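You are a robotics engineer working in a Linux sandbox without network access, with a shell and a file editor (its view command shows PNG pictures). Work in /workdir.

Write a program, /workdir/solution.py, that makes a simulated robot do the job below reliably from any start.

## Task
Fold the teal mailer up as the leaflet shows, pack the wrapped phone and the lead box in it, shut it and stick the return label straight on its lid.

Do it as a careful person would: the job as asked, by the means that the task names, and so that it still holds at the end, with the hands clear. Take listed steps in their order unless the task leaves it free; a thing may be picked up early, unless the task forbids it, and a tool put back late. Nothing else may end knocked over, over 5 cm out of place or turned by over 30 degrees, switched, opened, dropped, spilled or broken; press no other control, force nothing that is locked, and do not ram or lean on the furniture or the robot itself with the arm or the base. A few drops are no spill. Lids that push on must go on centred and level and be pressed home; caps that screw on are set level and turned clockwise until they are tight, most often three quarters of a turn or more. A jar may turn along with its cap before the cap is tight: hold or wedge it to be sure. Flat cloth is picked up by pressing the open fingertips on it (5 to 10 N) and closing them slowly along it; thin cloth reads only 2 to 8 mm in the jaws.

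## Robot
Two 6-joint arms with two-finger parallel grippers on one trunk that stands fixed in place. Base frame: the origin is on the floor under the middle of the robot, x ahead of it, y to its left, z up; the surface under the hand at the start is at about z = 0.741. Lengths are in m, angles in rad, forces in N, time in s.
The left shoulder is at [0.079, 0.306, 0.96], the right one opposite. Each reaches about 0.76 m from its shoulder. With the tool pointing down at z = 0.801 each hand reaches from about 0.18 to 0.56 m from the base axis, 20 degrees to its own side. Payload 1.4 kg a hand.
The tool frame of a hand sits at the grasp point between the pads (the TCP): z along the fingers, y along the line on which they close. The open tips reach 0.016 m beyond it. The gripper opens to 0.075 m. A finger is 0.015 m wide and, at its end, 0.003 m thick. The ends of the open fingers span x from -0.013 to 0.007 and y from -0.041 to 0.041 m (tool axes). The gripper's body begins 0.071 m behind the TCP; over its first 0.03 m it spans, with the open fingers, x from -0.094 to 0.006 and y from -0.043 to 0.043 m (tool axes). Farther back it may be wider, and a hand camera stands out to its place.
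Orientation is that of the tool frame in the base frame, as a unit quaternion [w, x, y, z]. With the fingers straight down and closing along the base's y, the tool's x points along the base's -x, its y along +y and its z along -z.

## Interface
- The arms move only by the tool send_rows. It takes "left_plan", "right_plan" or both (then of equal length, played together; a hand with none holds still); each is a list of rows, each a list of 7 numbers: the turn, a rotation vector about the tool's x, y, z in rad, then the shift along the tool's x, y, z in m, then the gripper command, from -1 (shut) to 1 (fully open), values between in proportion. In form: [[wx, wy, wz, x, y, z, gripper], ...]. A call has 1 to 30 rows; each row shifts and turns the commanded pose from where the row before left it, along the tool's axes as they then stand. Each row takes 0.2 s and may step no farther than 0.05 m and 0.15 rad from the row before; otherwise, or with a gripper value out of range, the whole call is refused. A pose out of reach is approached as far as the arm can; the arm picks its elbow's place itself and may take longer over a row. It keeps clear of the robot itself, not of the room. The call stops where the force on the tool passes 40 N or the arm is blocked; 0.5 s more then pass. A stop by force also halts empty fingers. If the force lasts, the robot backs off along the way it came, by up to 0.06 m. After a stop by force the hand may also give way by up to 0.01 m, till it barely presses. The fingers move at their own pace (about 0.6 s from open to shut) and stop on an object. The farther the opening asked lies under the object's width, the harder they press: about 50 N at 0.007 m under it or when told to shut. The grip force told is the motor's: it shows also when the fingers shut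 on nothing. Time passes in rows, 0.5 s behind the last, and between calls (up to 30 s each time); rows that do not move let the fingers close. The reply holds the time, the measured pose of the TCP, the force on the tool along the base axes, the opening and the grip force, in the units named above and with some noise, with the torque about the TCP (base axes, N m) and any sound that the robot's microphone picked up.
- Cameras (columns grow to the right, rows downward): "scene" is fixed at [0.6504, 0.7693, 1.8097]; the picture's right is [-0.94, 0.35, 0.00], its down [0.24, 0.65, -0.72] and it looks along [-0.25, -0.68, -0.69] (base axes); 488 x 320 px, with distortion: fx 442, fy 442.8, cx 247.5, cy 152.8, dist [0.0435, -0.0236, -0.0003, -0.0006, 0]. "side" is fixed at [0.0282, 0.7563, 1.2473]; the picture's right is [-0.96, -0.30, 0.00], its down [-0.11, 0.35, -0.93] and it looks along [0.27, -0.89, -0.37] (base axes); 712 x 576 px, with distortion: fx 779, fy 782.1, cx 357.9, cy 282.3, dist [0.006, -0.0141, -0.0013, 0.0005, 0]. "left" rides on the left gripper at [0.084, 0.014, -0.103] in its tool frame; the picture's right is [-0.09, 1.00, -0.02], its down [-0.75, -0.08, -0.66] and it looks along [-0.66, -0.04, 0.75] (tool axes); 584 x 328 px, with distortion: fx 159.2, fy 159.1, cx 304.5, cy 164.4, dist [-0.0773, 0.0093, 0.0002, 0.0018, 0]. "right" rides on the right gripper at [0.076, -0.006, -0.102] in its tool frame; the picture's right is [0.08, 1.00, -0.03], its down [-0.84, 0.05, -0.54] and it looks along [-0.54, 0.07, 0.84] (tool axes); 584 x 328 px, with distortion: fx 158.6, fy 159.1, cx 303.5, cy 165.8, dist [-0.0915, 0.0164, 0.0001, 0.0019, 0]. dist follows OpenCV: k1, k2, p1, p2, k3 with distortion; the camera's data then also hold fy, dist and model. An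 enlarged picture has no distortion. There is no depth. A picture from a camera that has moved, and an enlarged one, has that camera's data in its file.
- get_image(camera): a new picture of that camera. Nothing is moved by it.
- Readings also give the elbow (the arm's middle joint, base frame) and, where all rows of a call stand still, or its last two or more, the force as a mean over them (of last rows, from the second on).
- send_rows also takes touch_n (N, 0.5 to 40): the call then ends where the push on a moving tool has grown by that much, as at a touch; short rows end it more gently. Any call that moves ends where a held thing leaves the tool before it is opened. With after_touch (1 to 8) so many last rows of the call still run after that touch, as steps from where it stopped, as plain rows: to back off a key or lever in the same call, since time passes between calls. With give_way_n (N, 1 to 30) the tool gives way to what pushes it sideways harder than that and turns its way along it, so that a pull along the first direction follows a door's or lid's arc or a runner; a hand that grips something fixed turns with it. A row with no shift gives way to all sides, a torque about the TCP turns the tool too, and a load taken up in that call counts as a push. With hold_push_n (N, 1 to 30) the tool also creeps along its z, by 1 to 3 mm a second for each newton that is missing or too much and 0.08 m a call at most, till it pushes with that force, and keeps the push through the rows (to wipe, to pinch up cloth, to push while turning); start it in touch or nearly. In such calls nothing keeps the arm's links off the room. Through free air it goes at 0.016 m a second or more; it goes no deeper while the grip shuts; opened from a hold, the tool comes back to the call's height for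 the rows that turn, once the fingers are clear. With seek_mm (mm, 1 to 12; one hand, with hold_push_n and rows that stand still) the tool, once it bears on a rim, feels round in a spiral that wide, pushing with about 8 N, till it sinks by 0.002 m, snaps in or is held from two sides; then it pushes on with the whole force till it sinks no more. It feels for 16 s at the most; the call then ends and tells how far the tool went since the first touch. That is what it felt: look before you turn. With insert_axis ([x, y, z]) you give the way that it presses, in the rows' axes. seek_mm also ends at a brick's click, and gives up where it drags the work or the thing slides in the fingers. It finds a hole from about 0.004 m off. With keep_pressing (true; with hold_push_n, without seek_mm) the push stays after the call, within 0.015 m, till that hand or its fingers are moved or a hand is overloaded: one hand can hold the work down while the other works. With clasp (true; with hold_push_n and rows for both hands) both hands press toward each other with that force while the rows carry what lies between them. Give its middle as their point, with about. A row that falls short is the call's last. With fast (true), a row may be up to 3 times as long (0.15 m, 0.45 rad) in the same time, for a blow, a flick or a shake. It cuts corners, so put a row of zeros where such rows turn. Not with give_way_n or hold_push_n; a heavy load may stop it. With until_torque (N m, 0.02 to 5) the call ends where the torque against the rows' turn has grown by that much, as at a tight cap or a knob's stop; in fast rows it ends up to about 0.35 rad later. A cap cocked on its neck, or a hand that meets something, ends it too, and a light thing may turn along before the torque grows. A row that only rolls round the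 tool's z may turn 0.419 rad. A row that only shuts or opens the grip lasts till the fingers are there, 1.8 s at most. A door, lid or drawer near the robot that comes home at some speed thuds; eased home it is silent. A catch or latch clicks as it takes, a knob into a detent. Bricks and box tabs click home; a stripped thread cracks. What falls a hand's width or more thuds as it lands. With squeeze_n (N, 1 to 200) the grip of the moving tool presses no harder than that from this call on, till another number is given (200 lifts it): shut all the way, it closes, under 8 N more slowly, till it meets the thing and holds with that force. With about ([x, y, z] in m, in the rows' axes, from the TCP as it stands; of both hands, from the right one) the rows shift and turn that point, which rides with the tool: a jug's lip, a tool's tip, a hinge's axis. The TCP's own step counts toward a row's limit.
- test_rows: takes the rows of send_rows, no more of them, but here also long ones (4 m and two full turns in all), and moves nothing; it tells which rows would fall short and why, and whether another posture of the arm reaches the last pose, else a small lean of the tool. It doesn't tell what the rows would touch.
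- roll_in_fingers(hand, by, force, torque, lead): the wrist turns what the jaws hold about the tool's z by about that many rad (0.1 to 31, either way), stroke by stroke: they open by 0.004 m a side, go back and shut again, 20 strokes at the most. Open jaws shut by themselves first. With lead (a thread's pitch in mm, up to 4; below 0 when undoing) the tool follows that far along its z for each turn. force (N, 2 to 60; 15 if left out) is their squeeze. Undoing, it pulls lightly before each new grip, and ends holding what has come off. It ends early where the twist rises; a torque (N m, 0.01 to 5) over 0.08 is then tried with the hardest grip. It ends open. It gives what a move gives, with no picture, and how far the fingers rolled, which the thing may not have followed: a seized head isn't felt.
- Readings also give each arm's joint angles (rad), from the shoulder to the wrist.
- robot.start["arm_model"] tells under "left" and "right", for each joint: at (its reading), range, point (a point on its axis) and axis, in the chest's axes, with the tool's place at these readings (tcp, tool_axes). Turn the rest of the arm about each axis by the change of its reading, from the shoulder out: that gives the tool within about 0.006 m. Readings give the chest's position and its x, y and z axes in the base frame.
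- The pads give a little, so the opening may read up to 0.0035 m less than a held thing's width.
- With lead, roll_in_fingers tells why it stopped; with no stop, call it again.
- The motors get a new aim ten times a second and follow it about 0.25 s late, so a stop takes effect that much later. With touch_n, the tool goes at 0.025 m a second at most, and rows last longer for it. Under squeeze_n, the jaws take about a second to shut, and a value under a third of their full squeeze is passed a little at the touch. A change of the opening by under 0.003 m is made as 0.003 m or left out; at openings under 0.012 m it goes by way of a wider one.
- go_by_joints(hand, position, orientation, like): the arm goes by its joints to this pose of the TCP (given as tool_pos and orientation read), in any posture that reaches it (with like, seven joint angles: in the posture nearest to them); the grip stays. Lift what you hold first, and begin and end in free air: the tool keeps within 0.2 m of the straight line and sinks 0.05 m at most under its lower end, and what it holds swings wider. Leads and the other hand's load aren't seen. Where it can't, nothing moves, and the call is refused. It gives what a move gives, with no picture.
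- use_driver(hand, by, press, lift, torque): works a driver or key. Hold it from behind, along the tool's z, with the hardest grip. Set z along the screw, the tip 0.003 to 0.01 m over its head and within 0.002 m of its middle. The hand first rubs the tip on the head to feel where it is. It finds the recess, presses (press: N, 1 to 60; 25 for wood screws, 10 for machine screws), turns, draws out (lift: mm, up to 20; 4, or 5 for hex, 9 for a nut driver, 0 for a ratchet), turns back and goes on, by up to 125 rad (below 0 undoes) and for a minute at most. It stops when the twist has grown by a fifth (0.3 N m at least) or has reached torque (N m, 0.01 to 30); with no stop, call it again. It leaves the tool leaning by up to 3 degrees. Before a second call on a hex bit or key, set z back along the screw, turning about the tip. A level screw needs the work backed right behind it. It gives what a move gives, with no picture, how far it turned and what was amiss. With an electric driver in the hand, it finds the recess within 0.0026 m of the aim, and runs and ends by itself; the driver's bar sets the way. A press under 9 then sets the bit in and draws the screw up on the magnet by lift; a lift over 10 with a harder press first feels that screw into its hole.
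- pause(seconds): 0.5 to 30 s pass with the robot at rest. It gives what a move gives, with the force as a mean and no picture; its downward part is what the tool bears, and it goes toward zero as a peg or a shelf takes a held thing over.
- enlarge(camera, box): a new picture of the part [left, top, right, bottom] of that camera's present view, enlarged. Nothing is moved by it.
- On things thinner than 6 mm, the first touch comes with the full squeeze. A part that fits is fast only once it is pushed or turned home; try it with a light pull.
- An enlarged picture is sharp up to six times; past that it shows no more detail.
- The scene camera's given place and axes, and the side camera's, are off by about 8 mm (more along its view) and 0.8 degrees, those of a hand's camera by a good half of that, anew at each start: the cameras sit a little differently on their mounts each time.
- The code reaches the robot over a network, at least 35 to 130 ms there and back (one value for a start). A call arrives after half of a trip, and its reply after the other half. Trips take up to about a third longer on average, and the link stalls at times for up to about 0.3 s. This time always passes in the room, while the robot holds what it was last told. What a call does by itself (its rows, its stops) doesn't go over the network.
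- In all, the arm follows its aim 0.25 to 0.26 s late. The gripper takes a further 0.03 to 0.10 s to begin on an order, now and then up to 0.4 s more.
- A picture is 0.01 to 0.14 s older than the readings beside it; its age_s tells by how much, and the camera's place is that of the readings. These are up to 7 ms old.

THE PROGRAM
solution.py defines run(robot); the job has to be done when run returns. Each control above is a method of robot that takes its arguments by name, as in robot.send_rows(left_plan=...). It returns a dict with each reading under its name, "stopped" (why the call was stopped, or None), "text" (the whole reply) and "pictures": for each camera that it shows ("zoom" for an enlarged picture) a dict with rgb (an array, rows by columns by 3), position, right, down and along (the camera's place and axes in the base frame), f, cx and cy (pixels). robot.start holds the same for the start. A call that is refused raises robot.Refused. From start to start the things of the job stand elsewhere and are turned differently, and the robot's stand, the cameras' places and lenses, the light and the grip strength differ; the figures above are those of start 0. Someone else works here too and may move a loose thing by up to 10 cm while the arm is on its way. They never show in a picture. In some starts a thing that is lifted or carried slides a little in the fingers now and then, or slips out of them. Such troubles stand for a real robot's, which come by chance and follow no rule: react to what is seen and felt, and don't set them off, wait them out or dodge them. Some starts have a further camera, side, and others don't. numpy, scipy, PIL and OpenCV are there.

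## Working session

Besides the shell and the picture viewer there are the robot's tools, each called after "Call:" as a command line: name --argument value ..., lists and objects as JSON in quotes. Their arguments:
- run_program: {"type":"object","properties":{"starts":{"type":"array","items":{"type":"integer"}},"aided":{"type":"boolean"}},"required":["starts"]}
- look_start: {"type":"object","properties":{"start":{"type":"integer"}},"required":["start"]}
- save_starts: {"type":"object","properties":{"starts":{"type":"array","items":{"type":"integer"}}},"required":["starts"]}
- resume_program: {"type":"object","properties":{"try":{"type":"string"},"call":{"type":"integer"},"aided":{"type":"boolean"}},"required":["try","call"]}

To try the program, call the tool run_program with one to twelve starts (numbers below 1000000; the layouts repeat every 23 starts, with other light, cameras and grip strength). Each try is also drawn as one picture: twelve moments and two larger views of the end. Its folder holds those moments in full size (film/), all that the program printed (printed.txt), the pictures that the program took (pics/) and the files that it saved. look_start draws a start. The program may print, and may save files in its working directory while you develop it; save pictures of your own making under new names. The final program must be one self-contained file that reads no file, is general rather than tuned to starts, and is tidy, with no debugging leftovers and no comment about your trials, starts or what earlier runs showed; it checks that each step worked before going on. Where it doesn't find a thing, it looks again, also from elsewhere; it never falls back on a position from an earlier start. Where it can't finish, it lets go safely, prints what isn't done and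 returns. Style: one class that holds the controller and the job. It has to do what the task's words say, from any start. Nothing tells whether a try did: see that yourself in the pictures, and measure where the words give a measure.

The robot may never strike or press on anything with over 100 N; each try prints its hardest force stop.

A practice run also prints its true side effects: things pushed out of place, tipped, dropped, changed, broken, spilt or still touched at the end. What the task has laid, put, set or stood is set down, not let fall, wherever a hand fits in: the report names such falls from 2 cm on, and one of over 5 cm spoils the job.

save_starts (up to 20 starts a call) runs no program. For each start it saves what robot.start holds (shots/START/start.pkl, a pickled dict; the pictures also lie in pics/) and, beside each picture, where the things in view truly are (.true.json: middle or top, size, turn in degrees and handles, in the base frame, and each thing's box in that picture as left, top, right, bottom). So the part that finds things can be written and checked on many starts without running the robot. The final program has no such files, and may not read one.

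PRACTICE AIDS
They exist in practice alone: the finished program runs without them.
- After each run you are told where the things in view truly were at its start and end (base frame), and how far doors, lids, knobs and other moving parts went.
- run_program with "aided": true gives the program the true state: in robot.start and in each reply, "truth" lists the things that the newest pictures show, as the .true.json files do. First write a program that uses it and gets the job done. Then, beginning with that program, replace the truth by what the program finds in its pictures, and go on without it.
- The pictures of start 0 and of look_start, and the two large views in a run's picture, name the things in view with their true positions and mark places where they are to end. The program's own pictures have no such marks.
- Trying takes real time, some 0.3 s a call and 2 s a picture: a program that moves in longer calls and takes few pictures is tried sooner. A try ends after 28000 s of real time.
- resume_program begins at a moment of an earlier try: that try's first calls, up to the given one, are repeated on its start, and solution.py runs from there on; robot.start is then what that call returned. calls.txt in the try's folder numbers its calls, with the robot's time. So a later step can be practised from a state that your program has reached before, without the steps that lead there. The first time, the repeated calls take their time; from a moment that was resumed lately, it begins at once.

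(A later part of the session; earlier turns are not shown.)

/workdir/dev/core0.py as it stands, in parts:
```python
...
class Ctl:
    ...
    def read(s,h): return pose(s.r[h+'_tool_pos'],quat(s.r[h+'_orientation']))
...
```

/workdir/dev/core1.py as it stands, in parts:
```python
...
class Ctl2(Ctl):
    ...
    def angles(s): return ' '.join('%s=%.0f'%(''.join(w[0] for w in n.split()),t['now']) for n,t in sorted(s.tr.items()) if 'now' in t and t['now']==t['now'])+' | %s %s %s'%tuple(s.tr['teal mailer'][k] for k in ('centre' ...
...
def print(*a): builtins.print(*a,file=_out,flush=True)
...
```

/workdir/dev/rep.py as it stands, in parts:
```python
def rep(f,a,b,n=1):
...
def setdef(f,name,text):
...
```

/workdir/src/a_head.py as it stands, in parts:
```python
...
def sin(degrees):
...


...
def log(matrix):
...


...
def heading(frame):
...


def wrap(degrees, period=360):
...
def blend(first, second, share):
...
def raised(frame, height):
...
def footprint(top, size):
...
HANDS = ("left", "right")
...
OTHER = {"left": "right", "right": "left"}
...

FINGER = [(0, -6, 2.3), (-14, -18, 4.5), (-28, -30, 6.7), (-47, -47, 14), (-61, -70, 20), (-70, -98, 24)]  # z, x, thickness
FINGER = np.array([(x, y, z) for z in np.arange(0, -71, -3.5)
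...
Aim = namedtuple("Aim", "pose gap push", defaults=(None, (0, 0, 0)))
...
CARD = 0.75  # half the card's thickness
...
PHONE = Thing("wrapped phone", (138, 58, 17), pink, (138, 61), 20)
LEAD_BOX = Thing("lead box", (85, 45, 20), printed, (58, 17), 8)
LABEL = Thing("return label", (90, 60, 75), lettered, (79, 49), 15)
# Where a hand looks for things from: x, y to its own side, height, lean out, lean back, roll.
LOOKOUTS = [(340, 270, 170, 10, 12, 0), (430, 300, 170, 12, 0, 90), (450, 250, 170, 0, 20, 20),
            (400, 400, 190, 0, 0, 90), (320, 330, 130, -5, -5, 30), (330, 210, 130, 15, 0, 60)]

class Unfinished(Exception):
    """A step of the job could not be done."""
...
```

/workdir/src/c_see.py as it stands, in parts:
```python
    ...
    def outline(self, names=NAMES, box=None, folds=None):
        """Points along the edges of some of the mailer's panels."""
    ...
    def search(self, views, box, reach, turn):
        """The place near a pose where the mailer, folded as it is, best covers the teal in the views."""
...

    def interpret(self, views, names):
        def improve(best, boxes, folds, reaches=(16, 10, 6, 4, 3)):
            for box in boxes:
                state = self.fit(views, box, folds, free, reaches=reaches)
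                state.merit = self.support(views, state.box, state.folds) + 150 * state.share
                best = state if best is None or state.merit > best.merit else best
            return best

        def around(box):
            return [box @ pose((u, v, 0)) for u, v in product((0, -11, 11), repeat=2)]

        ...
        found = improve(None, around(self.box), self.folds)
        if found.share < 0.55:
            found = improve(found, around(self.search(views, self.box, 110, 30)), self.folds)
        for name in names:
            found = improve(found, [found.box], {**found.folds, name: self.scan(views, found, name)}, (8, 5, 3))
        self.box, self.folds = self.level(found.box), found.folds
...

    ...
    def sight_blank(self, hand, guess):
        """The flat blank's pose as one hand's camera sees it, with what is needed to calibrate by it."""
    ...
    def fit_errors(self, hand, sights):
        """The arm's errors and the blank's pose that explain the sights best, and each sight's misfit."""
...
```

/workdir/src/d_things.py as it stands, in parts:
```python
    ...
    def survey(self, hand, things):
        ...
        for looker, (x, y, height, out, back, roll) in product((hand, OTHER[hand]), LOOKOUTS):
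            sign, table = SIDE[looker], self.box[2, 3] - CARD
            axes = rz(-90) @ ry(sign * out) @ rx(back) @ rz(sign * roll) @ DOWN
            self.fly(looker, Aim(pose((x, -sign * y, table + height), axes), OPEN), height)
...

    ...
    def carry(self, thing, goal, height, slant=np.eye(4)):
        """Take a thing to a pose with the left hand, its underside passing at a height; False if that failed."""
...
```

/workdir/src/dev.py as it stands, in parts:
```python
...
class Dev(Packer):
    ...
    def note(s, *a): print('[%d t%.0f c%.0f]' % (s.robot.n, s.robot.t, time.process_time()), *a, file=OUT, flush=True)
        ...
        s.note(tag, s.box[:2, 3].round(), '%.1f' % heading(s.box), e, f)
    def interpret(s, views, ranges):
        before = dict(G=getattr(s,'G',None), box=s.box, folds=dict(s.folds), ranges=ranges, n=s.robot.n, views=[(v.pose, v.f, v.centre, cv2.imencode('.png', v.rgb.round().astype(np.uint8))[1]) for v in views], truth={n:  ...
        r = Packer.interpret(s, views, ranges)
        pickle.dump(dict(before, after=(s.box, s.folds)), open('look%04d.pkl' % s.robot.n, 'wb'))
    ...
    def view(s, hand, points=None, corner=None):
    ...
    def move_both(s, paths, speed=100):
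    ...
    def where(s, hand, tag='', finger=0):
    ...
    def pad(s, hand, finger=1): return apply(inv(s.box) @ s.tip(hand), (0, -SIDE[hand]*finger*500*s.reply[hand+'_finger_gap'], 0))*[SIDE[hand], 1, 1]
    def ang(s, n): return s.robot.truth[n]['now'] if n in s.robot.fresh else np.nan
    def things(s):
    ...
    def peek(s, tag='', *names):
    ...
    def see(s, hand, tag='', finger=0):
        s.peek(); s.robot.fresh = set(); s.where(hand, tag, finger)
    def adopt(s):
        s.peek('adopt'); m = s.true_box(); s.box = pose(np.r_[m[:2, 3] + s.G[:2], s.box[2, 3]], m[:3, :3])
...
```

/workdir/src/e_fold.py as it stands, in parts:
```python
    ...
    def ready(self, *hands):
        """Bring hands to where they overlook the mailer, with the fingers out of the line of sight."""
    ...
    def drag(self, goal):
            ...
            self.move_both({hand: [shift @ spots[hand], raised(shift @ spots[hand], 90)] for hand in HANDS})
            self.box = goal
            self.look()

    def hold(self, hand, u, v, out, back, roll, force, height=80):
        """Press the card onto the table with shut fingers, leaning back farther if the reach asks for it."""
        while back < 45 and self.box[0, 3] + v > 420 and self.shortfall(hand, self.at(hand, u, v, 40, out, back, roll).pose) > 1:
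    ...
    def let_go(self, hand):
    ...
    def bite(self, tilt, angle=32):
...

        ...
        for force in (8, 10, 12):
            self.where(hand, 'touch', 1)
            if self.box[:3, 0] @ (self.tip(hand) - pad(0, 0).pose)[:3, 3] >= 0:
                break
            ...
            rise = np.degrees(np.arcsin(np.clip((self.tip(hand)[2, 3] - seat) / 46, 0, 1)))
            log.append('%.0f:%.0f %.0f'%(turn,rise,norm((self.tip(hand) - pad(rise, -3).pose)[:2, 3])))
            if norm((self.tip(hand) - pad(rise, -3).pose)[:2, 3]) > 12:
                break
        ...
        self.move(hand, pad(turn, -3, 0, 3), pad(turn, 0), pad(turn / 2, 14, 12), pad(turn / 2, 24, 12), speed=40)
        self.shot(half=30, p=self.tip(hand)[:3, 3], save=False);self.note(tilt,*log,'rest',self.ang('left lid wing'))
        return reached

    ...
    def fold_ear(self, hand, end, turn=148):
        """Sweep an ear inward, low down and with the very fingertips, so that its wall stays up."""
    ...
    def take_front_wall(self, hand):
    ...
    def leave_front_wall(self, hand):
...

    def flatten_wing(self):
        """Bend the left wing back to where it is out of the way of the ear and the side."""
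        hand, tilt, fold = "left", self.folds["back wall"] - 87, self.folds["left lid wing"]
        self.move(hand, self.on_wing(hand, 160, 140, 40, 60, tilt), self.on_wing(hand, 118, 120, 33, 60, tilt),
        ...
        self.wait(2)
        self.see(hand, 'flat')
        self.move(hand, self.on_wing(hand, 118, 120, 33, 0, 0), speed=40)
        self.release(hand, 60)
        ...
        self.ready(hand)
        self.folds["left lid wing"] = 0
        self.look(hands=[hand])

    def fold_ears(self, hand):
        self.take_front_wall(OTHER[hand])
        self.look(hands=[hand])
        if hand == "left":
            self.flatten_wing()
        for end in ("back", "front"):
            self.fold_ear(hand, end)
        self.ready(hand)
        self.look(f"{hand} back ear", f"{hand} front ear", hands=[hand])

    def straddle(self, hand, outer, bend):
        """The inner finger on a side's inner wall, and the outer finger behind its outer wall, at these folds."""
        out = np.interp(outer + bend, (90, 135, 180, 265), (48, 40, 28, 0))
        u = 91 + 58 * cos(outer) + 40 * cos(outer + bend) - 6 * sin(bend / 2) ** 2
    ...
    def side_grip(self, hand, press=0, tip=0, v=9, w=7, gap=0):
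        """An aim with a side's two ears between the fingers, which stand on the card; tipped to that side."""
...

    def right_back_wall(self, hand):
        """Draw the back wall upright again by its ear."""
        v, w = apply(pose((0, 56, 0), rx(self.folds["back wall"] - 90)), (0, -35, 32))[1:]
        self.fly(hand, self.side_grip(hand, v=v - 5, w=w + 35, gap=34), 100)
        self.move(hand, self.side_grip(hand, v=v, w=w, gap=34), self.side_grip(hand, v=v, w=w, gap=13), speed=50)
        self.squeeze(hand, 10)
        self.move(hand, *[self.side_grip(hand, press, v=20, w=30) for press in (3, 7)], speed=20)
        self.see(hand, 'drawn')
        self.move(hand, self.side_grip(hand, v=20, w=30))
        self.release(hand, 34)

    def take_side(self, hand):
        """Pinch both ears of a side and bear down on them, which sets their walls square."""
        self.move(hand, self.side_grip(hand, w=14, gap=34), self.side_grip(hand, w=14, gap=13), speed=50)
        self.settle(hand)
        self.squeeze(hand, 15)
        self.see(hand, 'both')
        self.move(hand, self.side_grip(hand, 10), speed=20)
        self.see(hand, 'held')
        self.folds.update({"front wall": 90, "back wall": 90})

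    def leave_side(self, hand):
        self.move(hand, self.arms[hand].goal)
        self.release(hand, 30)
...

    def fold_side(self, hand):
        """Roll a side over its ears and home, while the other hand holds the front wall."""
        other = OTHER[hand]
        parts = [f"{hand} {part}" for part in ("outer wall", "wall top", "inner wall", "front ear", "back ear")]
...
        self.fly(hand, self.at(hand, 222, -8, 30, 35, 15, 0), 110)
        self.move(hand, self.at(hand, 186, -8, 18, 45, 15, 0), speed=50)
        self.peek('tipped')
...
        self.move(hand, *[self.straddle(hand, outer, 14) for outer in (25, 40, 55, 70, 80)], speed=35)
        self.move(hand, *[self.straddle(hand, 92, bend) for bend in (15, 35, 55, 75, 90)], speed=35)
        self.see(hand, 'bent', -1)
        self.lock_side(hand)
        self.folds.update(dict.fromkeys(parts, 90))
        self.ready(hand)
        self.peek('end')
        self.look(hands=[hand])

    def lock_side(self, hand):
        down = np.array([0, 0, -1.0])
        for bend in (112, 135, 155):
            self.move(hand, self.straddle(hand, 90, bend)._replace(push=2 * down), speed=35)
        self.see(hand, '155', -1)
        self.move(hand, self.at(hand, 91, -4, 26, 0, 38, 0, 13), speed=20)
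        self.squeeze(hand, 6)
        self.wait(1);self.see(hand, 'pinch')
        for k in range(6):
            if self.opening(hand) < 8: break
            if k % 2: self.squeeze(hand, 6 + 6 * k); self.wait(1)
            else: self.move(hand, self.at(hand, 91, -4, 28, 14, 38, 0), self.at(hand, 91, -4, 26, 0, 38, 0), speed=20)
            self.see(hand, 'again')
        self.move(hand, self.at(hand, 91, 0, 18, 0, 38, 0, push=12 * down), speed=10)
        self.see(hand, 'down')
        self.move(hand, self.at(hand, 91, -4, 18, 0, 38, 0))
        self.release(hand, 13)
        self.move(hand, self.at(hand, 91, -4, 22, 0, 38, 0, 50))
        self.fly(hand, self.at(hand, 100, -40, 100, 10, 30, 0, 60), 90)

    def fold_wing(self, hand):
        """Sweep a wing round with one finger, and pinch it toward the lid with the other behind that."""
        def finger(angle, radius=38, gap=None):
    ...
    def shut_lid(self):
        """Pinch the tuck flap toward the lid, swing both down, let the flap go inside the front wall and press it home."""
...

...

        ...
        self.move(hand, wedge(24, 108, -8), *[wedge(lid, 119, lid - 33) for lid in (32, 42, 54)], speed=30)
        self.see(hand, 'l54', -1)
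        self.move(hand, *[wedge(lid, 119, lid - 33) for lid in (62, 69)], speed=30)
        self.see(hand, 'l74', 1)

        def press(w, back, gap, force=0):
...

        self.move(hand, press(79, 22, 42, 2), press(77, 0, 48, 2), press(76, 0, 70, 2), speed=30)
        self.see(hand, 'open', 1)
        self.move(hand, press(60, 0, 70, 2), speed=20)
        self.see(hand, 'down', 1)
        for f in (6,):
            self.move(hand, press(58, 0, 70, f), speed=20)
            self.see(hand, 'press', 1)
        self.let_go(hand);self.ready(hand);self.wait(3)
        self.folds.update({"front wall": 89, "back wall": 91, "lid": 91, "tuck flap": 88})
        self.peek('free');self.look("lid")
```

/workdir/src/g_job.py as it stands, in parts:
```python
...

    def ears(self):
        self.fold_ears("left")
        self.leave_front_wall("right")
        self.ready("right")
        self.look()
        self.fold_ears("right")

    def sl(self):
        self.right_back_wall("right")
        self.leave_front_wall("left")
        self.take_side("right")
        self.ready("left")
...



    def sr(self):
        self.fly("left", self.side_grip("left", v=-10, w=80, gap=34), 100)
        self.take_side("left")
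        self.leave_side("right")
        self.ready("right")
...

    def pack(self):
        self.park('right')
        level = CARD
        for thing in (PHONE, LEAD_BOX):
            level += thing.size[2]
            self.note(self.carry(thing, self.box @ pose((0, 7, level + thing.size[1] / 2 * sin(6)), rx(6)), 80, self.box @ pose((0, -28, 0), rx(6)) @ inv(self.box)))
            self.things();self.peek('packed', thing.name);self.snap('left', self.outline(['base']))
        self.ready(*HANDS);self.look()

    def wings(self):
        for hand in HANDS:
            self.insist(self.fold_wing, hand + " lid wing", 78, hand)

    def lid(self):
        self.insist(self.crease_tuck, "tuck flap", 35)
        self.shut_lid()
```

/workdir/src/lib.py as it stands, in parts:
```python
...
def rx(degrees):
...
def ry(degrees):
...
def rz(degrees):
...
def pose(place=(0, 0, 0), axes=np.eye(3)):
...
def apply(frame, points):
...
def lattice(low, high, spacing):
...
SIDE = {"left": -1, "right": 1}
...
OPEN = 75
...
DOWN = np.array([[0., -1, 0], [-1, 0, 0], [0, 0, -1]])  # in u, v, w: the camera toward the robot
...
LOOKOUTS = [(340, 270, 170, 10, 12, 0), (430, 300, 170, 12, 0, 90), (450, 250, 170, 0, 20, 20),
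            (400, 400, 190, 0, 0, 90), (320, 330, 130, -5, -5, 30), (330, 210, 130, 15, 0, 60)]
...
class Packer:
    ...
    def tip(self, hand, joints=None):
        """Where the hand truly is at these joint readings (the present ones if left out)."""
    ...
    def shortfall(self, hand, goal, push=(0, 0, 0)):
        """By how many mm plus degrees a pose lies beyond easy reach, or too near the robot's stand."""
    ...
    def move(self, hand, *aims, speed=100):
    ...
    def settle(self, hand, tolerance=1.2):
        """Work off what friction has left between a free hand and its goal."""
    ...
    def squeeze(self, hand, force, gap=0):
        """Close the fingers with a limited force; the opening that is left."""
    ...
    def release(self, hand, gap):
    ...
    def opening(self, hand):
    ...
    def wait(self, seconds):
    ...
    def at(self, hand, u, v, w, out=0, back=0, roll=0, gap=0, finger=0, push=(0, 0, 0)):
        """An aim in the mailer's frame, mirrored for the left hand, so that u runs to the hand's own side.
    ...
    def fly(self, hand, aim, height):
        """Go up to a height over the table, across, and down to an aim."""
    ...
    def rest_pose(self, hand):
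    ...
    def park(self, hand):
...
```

```bash
cd /workdir; dev/S '091*' '' zzz . 170
```

```text
# 091_start0
[334]  (2,-0,0) yaw 0 fw=88 bw=86 lfe=87
[334] drawn r (88.5,18.2,28.5) miss (-0,-2,-2) F (-1,1,2) gap 1.9 
[347]  (1,2,0) yaw -1 fw=84 bw=83 lfe=87 rfe=88
[347] both r (90.2,7.1,11.3) miss (1,-2,-3) F (1,-0,-0) gap 1.7 
[350]  (1,2,0) yaw -1 fw=88 bw=88 lfe=87 rfe=90
[350] held r (88.4,4.3,3.4) miss (-1,-5,-4) F (1,-1,12) gap 1.7 
[353] look 275 0.64 [437.  65.] -92.8 fw=87(88) bw=89(88) lfe=77(87) rfe=82(90)
[358] tipped (3,1,16) yaw -0 tilt 10 fw=88 bw=88 rfe=90 row=10
[365]  (6,3,0) yaw -0 fw=88 lfe=90 low=90 lwt=79 liw=12 rfe=90 rbe=90
[365] bent l (44.4,-5.3,63.1) miss (-1,3,3) F (1,0,3) gap 55.9 
[372]  (6,3,0) yaw -0 fw=88 lfe=90 low=90 lwt=103 liw=56 rfe=90 rbe=90
[372] 155 l (64.8,-12.1,20.1) miss (-3,-4,-3) F (1,-2,3) gap 27.1 
[380]  (4,4,0) yaw -0 fw=88 lfe=90 low=90 lwt=74 liw=106 rfe=90 rbe=90
[380] pinch l (86.5,-6.5,23.6) miss (-5,-2,-2) F (0,-3,1) gap 6.0 
  !! call 381 t604 ['left_plan']  heard: click, click
[385]  (4,4,0) yaw -0 fw=88 lfe=90 low=90 lwt=88 liw=92 rfe=90 rbe=90
[385] down l (85.3,-9.9,17.8) miss (-6,-10,-0) F (-1,-8,20) gap 6.2 
[394] end (4,4,0) yaw -0 fw=89 bw=88 rfe=90 rbe=90
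[395] look 242 0.59 [443.  62.] -93.6 fw=87(89) bw=89(88) rfe=82(90)
[395] clicks 2
[404]  (1,-2,0) yaw 1 fw=89 rfe=90 rbe=90
[404] both l (88.9,8.2,12.4) miss (-0,-1,-2) F (-1,3,-1) gap 6.0 
[409]  (1,-2,0) yaw 1 fw=89 rfe=90 rbe=90
[409] held l (88.7,6.5,9.8) miss (-0,-3,3) F (1,-3,17) gap 6.2 
[415] look 248 0.58 [441.  63.] -93.7 fw=87(89) bw=89(88)
[420] tipped (1,0,16) yaw 1 tilt 10 fw=89 bw=88
[427]  (2,0,0) yaw -0 fw=89 rfe=90 row=90 rwt=82 riw=12
[427] bent r (45.7,-7.5,60.6) miss (-0,1,1) F (3,-3,2) gap 55.4 
[434]  (2,0,0) yaw -0 fw=89 rfe=90 row=90 rwt=103 riw=53
[434] 155 r (66.4,-14.6,18.6) miss (-2,-6,-4) F (3,-2,3) gap 27.1 
[442]  (2,1,0) yaw 1 fw=88 rfe=90 row=90 rwt=74 riw=106
[442] pinch r (89.7,-8.4,22.8) miss (-1,-4,-3) F (2,-2,-0) gap 6.5 
  !! call 443 t660 ['right_plan']  heard: click, click
[447]  (3,1,0) yaw 1 fw=88 rfe=90 row=90 rwt=89 riw=92
[447] down r (89.7,-10.2,5.6) miss (-1,-10,-12) F (-0,-2,10) gap 6.5 
[456] end (3,1,0) yaw -0 fw=89 bw=89
[457] look 235 0.57 [443.  64.] -93.5 fw=87(89) bw=89(89)
[457] clicks 4
[464] look 478 0.58 [442.  63.] -93.7 fw=87 bw=89
```

```bash
cd /workdir; dev/T <<'E'
j=job('088_start0','calibrate')
def frame(hand,L,extra):
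    x,y,h,out,back,roll=L;s=SIDE[hand]
    return pose((x,-s*y,j.box[2,3]+h+extra),rz(-90)@ry(s*out)@rx(back)@rz(s*roll)@DOWN)
def vis(hand,T,P,half):
    a=j.arms[hand];E=T@a.mount;f,c,size=a.lens;out=[]
    C=lattice((-half[0],-half[1],0),(half[0],half[1],0),50)
    pts=(P[:,None]+C).reshape(-1,3);q=apply(inv(E),pts);px=f*q[:,:2]/q[:,2:]+c
    ok=(q[:,2]>0)&(px>8).all(1)&(px<size-8).all(1)
    d=pts-E[:3,3];d/=norm(d,axis=1)[:,None];ok&=d[:,2]<-.5
    for t in range(40,170,12): ok&=sdf(T,OPEN,E[:3,3]+t*d)['fin']>3
    return ok.reshape(len(P),-1).all(1)
P=lattice((320,-460,j.box[2,3]+75),(640,-180,j.box[2,3]+75),40)
for extra in (0,75):
    V=np.array([vis('right',frame('right',L,extra),P,(45,35)) for L in LOOKOUTS]);print(extra,V.mean(1).round(2)*100,[round(j.shortfall('right',frame('right',L,extra))) for L in LOOKOUTS]);print(V.sum(0).reshape(9,8).T)
rng=np.random.default_rng(0);C=[]
while len(C)<250:
    L=(rng.integers(24,50)*10,rng.integers(15,45)*10,rng.integers(16,28)*10,rng.integers(-4,5)*5,rng.integers(-4,5)*5,rng.integers(-6,7)*15)
    T=frame('right',L,0)
    if j.shortfall('right',T)<.5: C.append((L,vis('right',T,P,(45,35))))
n=np.zeros(len(P))
for k in range(5):
    L,v=max(C,key=lambda c:(c[1]*0.35**n).sum());C=[c for c in C if c[0]!=L];n+=v;print(tuple(map(int,L)),v.mean())
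print(n.reshape(9,8).T.astype(int))
E
```

```text
0 [36. 44. 32. 56. 14. 12.] [0, 0, 0, 0, 0, 0]
[[1 3 3 3 2 2 1 1 1]
 [3 3 2 1 1 2 2 1 1]
 [3 2 1 1 2 2 2 1 1]
 [3 2 2 1 2 2 2 2 2]
 [2 2 2 3 3 2 1 2 2]
 [2 3 4 5 4 3 1 1 2]
 [2 2 4 3 4 1 1 2 1]
 [2 2 3 2 0 0 1 0 0]]
75 [64. 56. 53. 68. 40. 38.] [0, 2, 0, 3, 0, 0]
[[3 3 3 3 3 3 3 3 3]
 [3 3 2 2 2 2 2 2 2]
 [3 3 2 1 1 2 2 2 2]
 [4 3 3 2 3 4 3 3 2]
 [3 4 4 2 3 3 3 4 4]
 [3 5 4 5 5 5 4 5 3]
 [3 4 4 4 5 5 5 5 3]
 [2 3 4 4 2 4 4 5 2]]
(320, 400, 270, 20, 20, -90) 0.8472222222222222
(360, 420, 250, 15, 10, -30) 0.75
(330, 350, 270, 10, 15, -15) 0.7361111111111112
(400, 320, 260, -10, 20, 30) 0.7083333333333334
(380, 270, 270, -15, 20, -75) 0.7916666666666666
[[3 3 3 2 2 3 3 4 3]
 [3 4 4 4 4 4 4 5 4]
 [4 4 5 5 5 5 4 4 3]
 [4 5 5 5 5 5 4 4 3]
 [3 5 5 5 5 5 4 4 4]
 [3 5 5 5 5 5 4 4 3]
 [3 3 4 4 4 4 3 4 4]
 [2 2 3 3 2 2 3 3 3]]
```

```bash
cd /workdir; for f in $(grep -l "cal left" runs/0[5-9]*/out.txt | awk -F_ '!s[$2]++' ); do echo -n "${f:5:11} "; grep "cal " $f | sed 's/.*cal//; s/  */ /g' | tr -d '\n' | cut -c1-250; echo; done; grep -il "moved\b" runs/*/printed.txt | head; ls runs/091_start0 | head -30 | tr '\n' ' '
```

```text
067_start0/  left 11 [1.2 0.8 1.2 1.2 0.7 0.8 1.5 0.8 0.9 0.8 1.3] [ 262.2 -108.2 742.5 -0. 0. -1.1] right 11 [1. 0.8 0.8 1.3 1. 0.5 0.9 1.1 1.2 0.9 0.9] [ 262.2 -104.6 742.2 -0. 0. -1.1]

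067_start13  left 12 [1. 1.9 1.4 2.7 1.7 1.1 1.9 7.7 2.8 1.3 1.6 1. ] [359. -88.9 744.9 -0. -0. -1.6] right 12 [1.6 1. 1.9 0.9 2.3 1.4 0.6 2.1 0.9 0.9 0.7 1.8] [362. -90.5 736.8 -0. 0. -1.6]

067_start21  left 12 [1. 1.2 1. 2.4 3.1 1. 1.4 0.7 2.1 1.4 1.3 1.3] [455.1 -6.1 733. -0. -0. -1.5] right 12 [0.8 1.6 1.4 1.2 2.8 1.6 0.7 1.5 1.3 1.2 1. 1.1] [439.5 -19.6 729.2 -0. 0. -1.6]

067_start4/  left 12 [1.2 1. 0.9 1.1 4.1 1.3 1. 0.6 0.9 0.7 0.4 1.1] [434.6 -14.8 740.5 -0. 0. -2.2] right 12 [0.5 1.5 1.2 0.7 2. 1.1 1.8 0.8 1.3 1.4 0.6 0.4] [432.9 -11.7 733.6 -0. 0. -2.2]

067_start5/  left 12 [0.8 1.1 2.2 1.5 3.5 1.2 1.4 1.1 0.5 1.1 1.4 0.7] [487.2 55.9 747.6 -0. 0. -1.7] right 12 [1.3 1. 1.6 1.7 3.9 1. 1.3 1. 0.8 1. 1. 1.2] [491.2 43.5 750.4 -0. 0. -1.7]

074_start14  left 12 [1. 1.3 1.8 1.1 2.1 0.7 1.4 1.3 1. 0.6 0.7 0.9] [364. -41.1 734.5 -0. 0. -1.7] right 12 [1.4 0.8 1.5 1.1 1.6 0.7 1.8 1.6 1.4 0.9 1.3 1.2] [363.1 -45.9 734.7 -0. 0. -1.7]

074_start3/  left 12 [2.5 1.1 1. 1.6 2.4 0.8 0.7 1.2 1. 0.8 1.2 0.5] [325. -75.2 738.1 -0. 0. -1.3] right 12 [0.7 0.6 1.2 0.4 1.5 0.7 0.9 1.5 1.4 1.6 0.6 1.7] [315.4 -82.8 740.8 -0. 0. -1.3]

074_start9/  left 12 [0.7 1.1 0.8 1.2 1.8 0.9 1.3 0.7 0.8 0.9 0.7 1.1] [266.4 -38.8 748. -0. 0. -2. ] right 12 [0.8 0.9 1.2 0.7 2.4 0.9 1.2 1.6 1.6 1. 0.6 1.1] [285.2 -30.8 745.2 -0. 0. -2. ]

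088_start10  left 11 [0.6 0.7 1.1 0.9 0.7 1.1 0.7 0.6 0.8 0.4 1.3] [240.4 -46.3 753.1 -0. 0. -1.9] right 11 [1.1 0.9 1.3 0.9 0.5 0.7 1.3 1.4 1.4 0.8 0.7] [254.6 -45.9 746.9 -0. 0. -1.9]

088_start12  left 12 [2.2 1.4 1.4 1.1 3.1 1.3 2.1 0.6 0.8 1.6 1.3 1.6] [ 408.3 -168.5 746.1 -0. -0. -1.8] right 12 [3.3 3.2 2.6 3.5 2.6 5. 7. 3.5 2.1 1.7 0.9 1.9] [ 391.2 -169.8 745.8 -0. 0. -1.8]

088_start20  left 11 [1. 1. 1.6 1. 0.9 1.1 1. 1.3 0.6 0.6 0.7] [255.1 -24.1 743. -0. 0. -1.6] right 12 [1.3 0.9 0.9 1.1 2.5 1.5 1. 1.7 0.7 0.9 1. 1.1] [255.4 -23.2 744.2 -0. 0. -1.6]

runs/009_start14/printed.txt
calls.txt ck_sl.pkl ck_sr.pkl film film.png lag.txt look0353.pkl look0395.pkl look0415.pkl look0457.pkl look0464.pkl out.txt pics printed.txt s0333.png s0346.png s0349.png s0357.png s0362.png s0369.png s0377.png s0382.png s0393.png s0401.png s0406.png s0419.png s0424.png s0431.png s0439.png s0444.png 
```

```bash
cd /workdir; dev/S '088_start12' '' fold_front . 200; dev/S '088_start20' calibrate fold_front . 200
```

```text
# 088_start12
[31] cal left 12 [2.2 1.4 1.4 1.1 3.1 1.3 2.1 0.6 0.8 1.6 1.3 1.6] [ 408.3 -168.5  746.1   -0.    -0.    -1.8]
[57] cal right 12 [3.3 3.2 2.6 3.5 2.6 5.  7.  3.5 2.1 1.7 0.9 1.9] [ 391.2 -169.8  745.8   -0.     0.    -1.8]
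[58] gauge [-7.3  0.9 -1. ]
[58]  [ 400. -169.] -101.0 
[89] found 0.80 label err (-2.8,3.8,0.2) 0.9 
[122] grasp wrapped phone [  0.    0.  -12.    3.1   0.    0. ] 57.8
[130] things retu (537,-433) 167 err (10,1) 0 lead (559,124) 152 err (4,-3) -4 wrap (424,382) 90 err (-1,1) 0
[141] grasp lead box [  0.    0.  -15.    3.1  -0.   -0.4] 28.1
[162] things retu (537,-433) 167 err (10,1) 0 lead (491,123) 157 err (-1,1) -1 wrap (424,382) 90 err (-1,1) 0
[168] grasp lead box [  0.    0.  -15.    3.1   0.    0. ] 41.2
[175] things retu (537,-433) 167 err (10,1) 0 lead (323,385) -91 err (-3,2) -0 wrap (424,382) 90 err (-1,1) 0
[180] look 458 0.62 [ 399. -168.] -100.9 
[189] look 499 0.70 [338.  -1.] -101.1 
[198] look 551 0.77 [339.   8.] -97.5 
[207] look 544 0.76 [346.  14.] -93.0 
[218] touch l (127.1,174.0,1.9) miss (-3,-0,2) F (5,-2,5) gap 21.5 
[226] 9 8:10 3 15:20 3 19:26 4 21:30 4 rest 7.6
[235] scoop l (118.9,172.7,3.5) miss (5,1,-6) F (1,3,-2) gap 0.0 lW=17
[248] look 530 0.71 [343.  12.] -94.3 bw=47 lW=19(19)
[257] look 491 0.70 [424.  63.] -90.8 bw=43
[265] pressed 11 l (67.9,16.6,25.9) miss (-0,11,7) F (1,8,15) gap 0.0 bw=148 lbe=-19 lW=19
[274] look 551 0.74 [424.  62.] -91.8 err [-2.  4.] 0.2 bw=84
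[295] look 474 0.83 [431.  56.] -92.7 fw=48 bw=82
[302] pressed 1 l (65.5,-34.8,18.9) miss (-3,-19,-1) F (3,-9,10) gap 0.0 fw=150 bw=81 lfe=-28 lbe=-5 rfe=-28 rbe=-9
[310] look 697 0.92 [432.  55.] -92.7 fw=85 bw=81 lfe=-12(-11) rfe=-11(-11)
# 088_start20
[58] gauge [ 2.2 -1.7  2.6]
[58]  [255. -24.] -91.0 
[83] found 1.00 label err (-0.3,0.3,0.2) 0.6 
[103] grasp lead box [  0.    0.  -15.    3.1   0.    0. ] 46.199999999999996
[109] things retu (379,-324) 23 err (1,-0) 4 wrap (478,212) 28 err (-3,5) 1 lead (302,416) 89 err (-1,3) -0
[117] grasp wrapped phone [  0.    0.  -12.    0.    3.1   0. ] 57.9
[125] things retu (379,-324) 23 err (1,-0) 4 wrap (405,427) 90 err (-0,3) 0 lead (302,416) 89 err (-1,3) -0
[130] look 605 0.82 [255. -24.] -90.9 
[139] look 543 0.73 [285.  42.] -91.5 
[148] look 510 0.69 [286.  46.] -91.4 
[156] touch l (129.6,171.8,-1.1) miss (-1,-2,0) F (7,-4,5) gap 21.6 
[162] 0 8:2 2 16:15 33 rest 0.2
[169] touch l (129.9,173.6,-0.6) miss (-0,-0,1) F (7,-4,3) gap 21.6 
[177] 0 8:3 1 16:13 0 22:21 1 26:33 30 rest 5.9
[186] scoop l (120.4,172.8,2.3) miss (6,1,-8) F (1,3,-2) gap 0.0 lW=18
[199] look 660 0.89 [284.  44.] -92.8 bw=50 lW=22
[208] look 497 0.69 [425. 103.] -89.3 bw=44
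[216] pressed 11 l (67.7,13.5,26.3) miss (-0,8,7) F (-1,9,14) gap 0.0 bw=147 lbe=-18 lW=20
[225] look 682 0.92 [423. 101.] -89.1 bw=83
[246] look 521 0.81 [424.  99.] -89.6 fw=51 bw=81
[253] pressed 1 l (61.4,-51.4,6.3) miss (-7,-35,-13) F (0,-8,4) gap 0.0 fw=94 bw=80 lfe=3 lbe=-6 rbe=-8
[261] look 496 0.88 [430.  99.] -92.6 fw=53 bw=80 lfe=0(1) rfe=1(1)
[268] pressed 1 l (62.8,-35.5,17.6) miss (-5,-19,-2) F (3,-9,11) gap 0.0 fw=148 bw=79 lfe=-24 lbe=-6 rfe=-24 rbe=-8
[276] look 682 0.89 [430. 100.] -92.7 fw=88 bw=80 lfe=-8(-8) rfe=-9(-8)
```

```bash
cd /workdir/src; python3 - <<'E'
from rep import *
# sight
setdef('c_see.py','look','''
    def look(self, *names, hands=HANDS, or_else=()):
        """Find the mailer anew; the named hinges are searched over their range, and other folds are tried too."""
        points = np.vstack([self.outline(folds={**self.folds, **other})
                            for other in (dict.fromkeys(names, 0), dict.fromkeys(names, 90), *or_else)])
        return self.interpret([self.view(hand, points) for hand in hands], names, or_else)
''')
rep('c_see.py','def interpret(self, views, names):','def interpret(self, views, names, or_else=()):')
rep('c_see.py','''        for name in names:
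            found = improve(found, [found.box]''','''        for other in or_else:
            found = improve(found, around(self.box), {**self.folds, **other})
        for name in names:
            found = improve(found, [found.box]''')
rep('dev.py','def interpret(s, views, ranges):','def interpret(s, views, ranges, or_else=()):')
rep('dev.py','Packer.interpret(s, views, ranges)','Packer.interpret(s, views, ranges, or_else)')
rep('dev.py','ranges=ranges, n=','ranges=ranges, or_else=or_else, n=')
setdef('c_see.py','calibrate','''
    def tour(self, hand):
        """Sights of the blank from many postures of one arm."""
        sign, sights = SIDE[hand], []
        anchor = np.array([np.clip(self.box[0, 3], 320, 420), np.clip(self.box[1, 3], -80, 30), self.box[2, 3]])
        for u, v, w, out, back, roll in POSTURES:
            goal = pose(anchor + (v, -sign * u, w), rz(-90) @ ry(sign * out) @ rx(back) @ rz(sign * roll) @ DOWN)
            goal = min((pose((-nearer, 0, 0)) @ goal for nearer in range(0, 121, 20)),
                       key=lambda frame: max(8, self.shortfall(hand, frame)))
            self.move(hand, Aim(goal, 0), goal, speed=200)
            sight = self.sight_blank(hand, sights[-1].box if sights else self.box)
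            sights += [sight] if sight else []
        self.park(hand)
        return sights

    def calibrate_arm(self, hand):
        """Learn an arm's errors; the blank's pose as this arm sees it, or None if the sights disagree."""
        sights = self.tour(hand)
        while len(sights) >= 9:
            errors, blank, misfit = self.fit_errors(hand, sights)
            self.note("cal", hand, len(sights), misfit.round(1), blank[:3, 3], '%.1f' % heading(blank))
            if misfit.max() < 6:
                self.arms[hand].errors = errors
                self.arms[hand].goal = self.tip(hand, self.arms[hand].joints)
                return blank
            del sights[misfit.argmax()]
        return None

    def calibrate(self):
        """Find the blank, and make both arms agree on its place."""
        self.move_both({hand: [self.rest_pose(hand)] for hand in HANDS}, 200)
        for _ in range(3):
            self.box = self.search([self.view(hand) for hand in HANDS], self.box, 240, 70)
            left, right = blanks = [self.calibrate_arm(hand) for hand in HANDS]
            if left is not None and right is not None and norm((left - right)[:3, 3]) < 35:
                break
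        else:
            raise Unfinished("the flat mailer could not be made out")
        middle = blend(left, right, 0.5)
        self.box = pose(middle[:3, 3], rz(heading(middle)))
        for (hand, arm), blank in zip(self.arms.items(), blanks):
            arm.base = self.box @ inv(blank)
            arm.goal = self.tip(hand, arm.joints)
''')
rep('a_head.py','''# Where a hand looks for things from: x, y to its own side, height, lean out, lean back, roll.
LOOKOUTS = [(340, 270, 170, 10, 12, 0), (430, 300, 170, 12, 0, 90), (450, 250, 170, 0, 20, 20),
            (400, 400, 190, 0, 0, 90), (320, 330, 130, -5, -5, 30), (330, 210, 130, 15, 0, 60)]''','''# Where a hand looks for things from: x, y to its own side, height over their tops, lean out, lean back, roll.
LOOKOUTS = [(340, 270, 155, 10, 12, 0), (430, 300, 155, 12, 0, 90), (450, 250, 155, 0, 20, 20),
            (400, 400, 175, 0, 0, 90), (380, 270, 195, -15, 20, -75), (330, 350, 195, 10, 15, -15),
            (320, 330, 115, -5, -5, 30), (330, 210, 115, 15, 0, 60)]''')
rep('a_head.py','lettered, (79, 49), 15)','lettered, (85, 57), 15)')
rep('a_head.py','''FINGER = [(0, -6, 2.3)''','''# Where a hand looks at the blank from to learn these errors: u, v, w, lean out, lean back, roll.
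POSTURES = [(130, 60, 150, 20, 0, 0), (190, 20, 75, 10, 0, 30), (60, 40, 110, -5, 5, 0), (0, 70, 130, 10, 30, -15),
            (70, 110, 150, 35, 25, 10), (60, 50, 100, 55, 10, 0), (150, 70, 80, 50, -15, 20),
            (60, 70, 140, 35, -20, 70), (120, 60, 90, 10, 0, 95), (40, 40, 150, 10, 30, 80),
            (110, 20, 90, 25, 45, 60), (170, 60, 170, 25, 10, 40)]

FINGER = [(0, -6, 2.3)''')
rep('d_things.py','''            sign, table = SIDE[looker], self.box[2, 3] - CARD
''','''            sign, table, height = SIDE[looker], self.box[2, 3] - CARD, height + things[0].size[2]
''')
# folding
rep('e_fold.py','''            self.box = goal
            self.look()
''','''            self.box = goal
            self.look()
        if norm((goal - self.box)[:2, 3]) > 30 or abs(wrap(heading(goal) - heading(self.box))) > 10:
            raise Unfinished("the blank could not be slid to where both hands reach it")
''')
rep('e_fold.py','''        log=[]
''','')
rep('e_fold.py','''            log.append('%.0f:%.0f %.0f'%(turn,rise,norm((self.tip(hand) - pad(rise, -3).pose)[:2, 3])))
''','')
rep('e_fold.py',"self.note(tilt,*log,'rest',","self.note('bite',tilt,reached,'rest',")
rep('e_fold.py',"""            self.where(hand, 'touch', 1)
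""",'')
setdef('e_fold.py','fold_ears','''
    def fold_ears(self, hand):
        self.take_front_wall(OTHER[hand])
        self.look(hands=[hand])
        if self.folds[hand + " lid wing"] > 5:
            self.flatten_wing(hand)
        for end in ("back", "front"):
            if self.folds[f"{hand} {end} ear"] < 62:
                self.fold_ear(hand, end)
        self.leave_front_wall(OTHER[hand])
        self.ready(*HANDS)
        self.look(f"{hand} back ear", f"{hand} front ear")
''')
rep('e_fold.py','''    def flatten_wing(self):
        """Bend the left wing back to where it is out of the way of the ear and the side."""
        hand, tilt, fold = "left", self.folds["back wall"] - 87, self.folds["left lid wing"]''','''    def flatten_wing(self, hand):
        """Bend a wing back to where it is out of the way of the ear and the side."""
        tilt, fold = self.folds["back wall"] - 87, self.folds[hand + " lid wing"]''')
rep('e_fold.py','''        self.folds["left lid wing"] = 0
''','''        self.folds[hand + " lid wing"] = 0
''')
rep('e_fold.py',"""        self.see(hand, 'flat')
""",'')
setdef('e_fold.py','right_back_wall','''
    def right_back_wall(self, hand):
        """Draw the back wall upright again by its ear."""
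        self.take_front_wall(OTHER[hand])
        self.look(hands=[hand])
        v, w = apply(pose((0, 56, 0), rx(self.folds["back wall"] - 90)), (0, -35, 32))[1:]
        self.fly(hand, self.side_grip(hand, v=v - 5, w=w + 35, gap=34), 100)
        self.move(hand, self.side_grip(hand, v=v, w=w, gap=34), self.side_grip(hand, v=v, w=w, gap=13), speed=50)
        self.squeeze(hand, 10)
        self.move(hand, *[self.side_grip(hand, press, v=20, w=27) for press in (3, 7)], speed=20)
        self.see(hand, 'drawn')
        self.move(hand, self.side_grip(hand, v=20, w=27))
        self.leave_side(hand)
        self.leave_front_wall(OTHER[hand])
        self.ready(*HANDS)
        self.folds["back wall"] = 84
        self.look()
''')
setdef('e_fold.py','take_side','''
    def take_side(self, hand):
        """Pinch both ears of a side and bear down on them, which sets their walls square."""
        height = 9 if self.folds[hand + " outer wall"] else 17
        self.fly(hand, self.side_grip(hand, v=-10, w=80, gap=34), 100)
        self.move(hand, self.side_grip(hand, w=height, gap=34), self.side_grip(hand, w=height, gap=13), speed=50)
        self.settle(hand)
        self.squeeze(hand, 15)
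        self.move(hand, self.side_grip(hand, 10), speed=20)
        self.see(hand, 'held')
        self.folds.update({"front wall": 89, "back wall": 89})
''')
setdef('e_fold.py','fold_side','''
    def fold_side(self, hand):
        """Roll a side over its ears and home, while the other hand holds the opposite side."""
        other = OTHER[hand]
        parts = [f"{hand} {part}" for part in ("outer wall", "wall top", "inner wall", "front ear", "back ear")]
        if self.folds["back wall"] < 82 and not self.folds[other + " outer wall"]:
            self.right_back_wall(other)
        self.take_side(other)
        self.look(hands=[hand])
        if self.folds[parts[0]]:
            sprung = self.straddle(hand, 45, 85)
            self.fly(hand, Aim(raised(sprung.pose, 30), OPEN), 130)
            self.move(hand, sprung, self.straddle(hand, 70, 90), self.straddle(hand, 92, 90), speed=35)
        else:
            self.move(other, self.side_grip(other, 1, 11), speed=30)
            self.fly(hand, self.at(hand, 222, -8, 30, 35, 15, 0), 110)
            self.move(hand, self.at(hand, 186, -8, 18, 45, 15, 0), speed=50)
            self.move(other, self.side_grip(other, 1), self.side_grip(other, 10), speed=30)
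            self.move(hand, *[self.straddle(hand, outer, 14) for outer in (25, 40, 55, 70, 80)], speed=35)
            self.move(hand, *[self.straddle(hand, 92, bend) for bend in (15, 35, 55, 75, 90)], speed=35)
        self.see(hand, 'bent', -1)
        self.lock_side(hand)
        self.leave_side(other)
        self.ready(*HANDS)
        self.folds.update(dict.fromkeys(parts, 90))
        self.look(or_else=[dict(zip(parts, angles)) for angles in ((50, 31, 72), (0, 0, 0))])
''')
setdef('e_fold.py','lock_side','''
    def lock_side(self, hand):
        """Pinch a side's inner wall to its outer wall, and pull it down till its tabs click."""
        def pinch(w, gap=0, press=0):
            return self.at(hand, 91, -2, w, 0, 38, 0, gap, push=(0, 0, -press))

        clicks = self.clicks
        self.move(hand, *[self.straddle(hand, 90, bend)._replace(push=(0, 0, -2)) for bend in (112, 135, 155)], speed=35)
        self.move(hand, pinch(26, 13), speed=20)
        for force in (6, 14, 30):
            self.squeeze(hand, force)
            self.wait(1)
            if self.opening(hand) < 8:
                self.move(hand, pinch(18, press=9 + force / 2), speed=10)
                self.see(hand, 'down')
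                self.move(hand, pinch(18))
            if self.clicks >= clicks + 2:
                break
        self.release(hand, 13)
        self.move(hand, pinch(22, 50))
        self.fly(hand, self.at(hand, 100, -40, 100, 10, 30, 0, 60), 90)
''')
# job
setdef('g_job.py','insist','''
    def insist(self, fold, least, *arguments):
        """Make a fold, and make it again till the look that ends it shows its hinges at their least angles."""
        for _ in range(3):
            fold(*arguments)
            if all(self.folds[name] >= angle for name, angle in least.items()):
                return
        raise Unfinished(f"the {' and the '.join(least)} would not stay folded")
''')
import re
s=open('g_job.py').read()
s=re.sub(r'self\.insist\((self\.\w+), ((?:hand \+ )?"[^"]*"), (\d+)',r'self.insist(\1, {\2: \3}',s);open('g_job.py','w').write(s)
setdef('g_job.py','ears','''
    def ears(self):
        for hand in HANDS:
            self.insist(self.fold_ears, {hand + " back ear": 62, hand + " front ear": 62}, hand)
''')
setdef('g_job.py','sl','''
    def sl(self):
        self.insist(self.fold_side, {"left outer wall": 85}, "left")
''')
setdef('g_job.py','sr','''
    def sr(self):
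        self.insist(self.fold_side, {"right outer wall": 85}, "right")
''')
setdef('g_job.py','pack','''
    def pack(self):
        """Lay the phone on the mailer's floor and the lead box on the phone."""
        level = CARD
        for thing in (PHONE, LEAD_BOX):
            level += thing.size[2]
            for _ in range(5):
                self.park("right")
                goal = self.box @ pose((0, 7, level + thing.size[1] / 2 * sin(6)), rx(6))
                carried = self.carry(thing, goal, 80, self.box @ pose((0, -28, 0), rx(6)) @ inv(self.box))
                self.things()
                self.ready(*HANDS)
                self.look()
                if carried and (abs(apply(inv(self.box), footprint(self.places[thing], thing.size)))[:, :2] < (93, 61)).all():
                    break
            else:
                raise Unfinished(f"the {thing.name} could not be laid in the mailer")
''')
rep('g_job.py','        self.shut_lid()','        self.insist(self.shut_lid, {"lid": 85})')
rep('e_fold.py',"""        self.see(hand, 'l54', -1)
""",'')
rep('e_fold.py',"""        self.see(hand, 'open', 1)
        self.move(hand, press(60, 0, 70, 2), speed=20)
        self.see(hand, 'down', 1)
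        for f in (6,):
            self.move(hand, press(58, 0, 70, f), speed=20)
            self.see(hand, 'press', 1)
        self.let_go(hand);self.ready(hand);self.wait(3)
""","""        self.move(hand, press(60, 0, 70, 2), press(58, 0, 70, 6), speed=20)
        self.see(hand, 'press', 1)
        self.let_go(hand)
        self.ready(hand)
        self.wait(3)
""")
rep('e_fold.py',"""        self.peek('free');self.look("lid")""","""        self.peek('free')
        self.look("lid", or_else=[{"lid": lid, "tuck flap": 65} for lid in (30, 50)])
        self.ok(self.ang('lid') > 85)""")
rep('dev.py',"    def adopt(s):","    def ok(s, x): assert x\n    def adopt(s):")
E
cat g_job.py | sed -n 1,45p; ./build.py :
```

```text
    # ------------------------------------------------------------ the job

    def insist(self, fold, least, *arguments):
        """Make a fold, and make it again till the look that ends it shows its hinges at their least angles."""
        for _ in range(3):
            fold(*arguments)
            if all(self.folds[name] >= angle for name, angle in least.items()):
                return
        raise Unfinished(f"the {' and the '.join(least)} would not stay folded")

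    def make_room(self):
        """Choose where to fold, clear of the feeder, and free that place."""
        self.report()
        feeder = footprint(self.find_label() @ pose((0, 37, 0)), (120, 118, 0))
        self.park("right")
        x, _, z = self.box[:3, 3]
        near = np.clip(350, x - 55, max(x + 10, 285))
        self.bench = pose((max(near, 428), np.clip(feeder[:, 1].max() + 345, 70, 108), z), rz(-90))
        self.clear_away(self.bench[1, 3] + 240)
        self.ready(*HANDS)
        self.look()
        self.drag(pose((near, self.bench[1, 3] - 55, z), rz(-90)))

    def fold_back(self):
        self.insist(self.raise_back_wall, {"back wall": 30})
        self.drag(self.bench)
        self.insist(self.crease_back_wall, {"back wall": 78})

    def fold_front(self):
        self.insist(self.raise_front_wall, {"front wall": 30})
        self.insist(self.crease_front_wall, {"front wall": 68})

    def ears(self):
        for hand in HANDS:
            self.insist(self.fold_ears, {hand + " back ear": 62, hand + " front ear": 62}, hand)

    def sl(self):
        self.insist(self.fold_side, {"left outer wall": 85}, "left")

    def sr(self):
        self.insist(self.fold_side, {"right outer wall": 85}, "right")

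    def pack(self):
        """Lay the phone on the mailer's floor and the lead box on the phone."""
```

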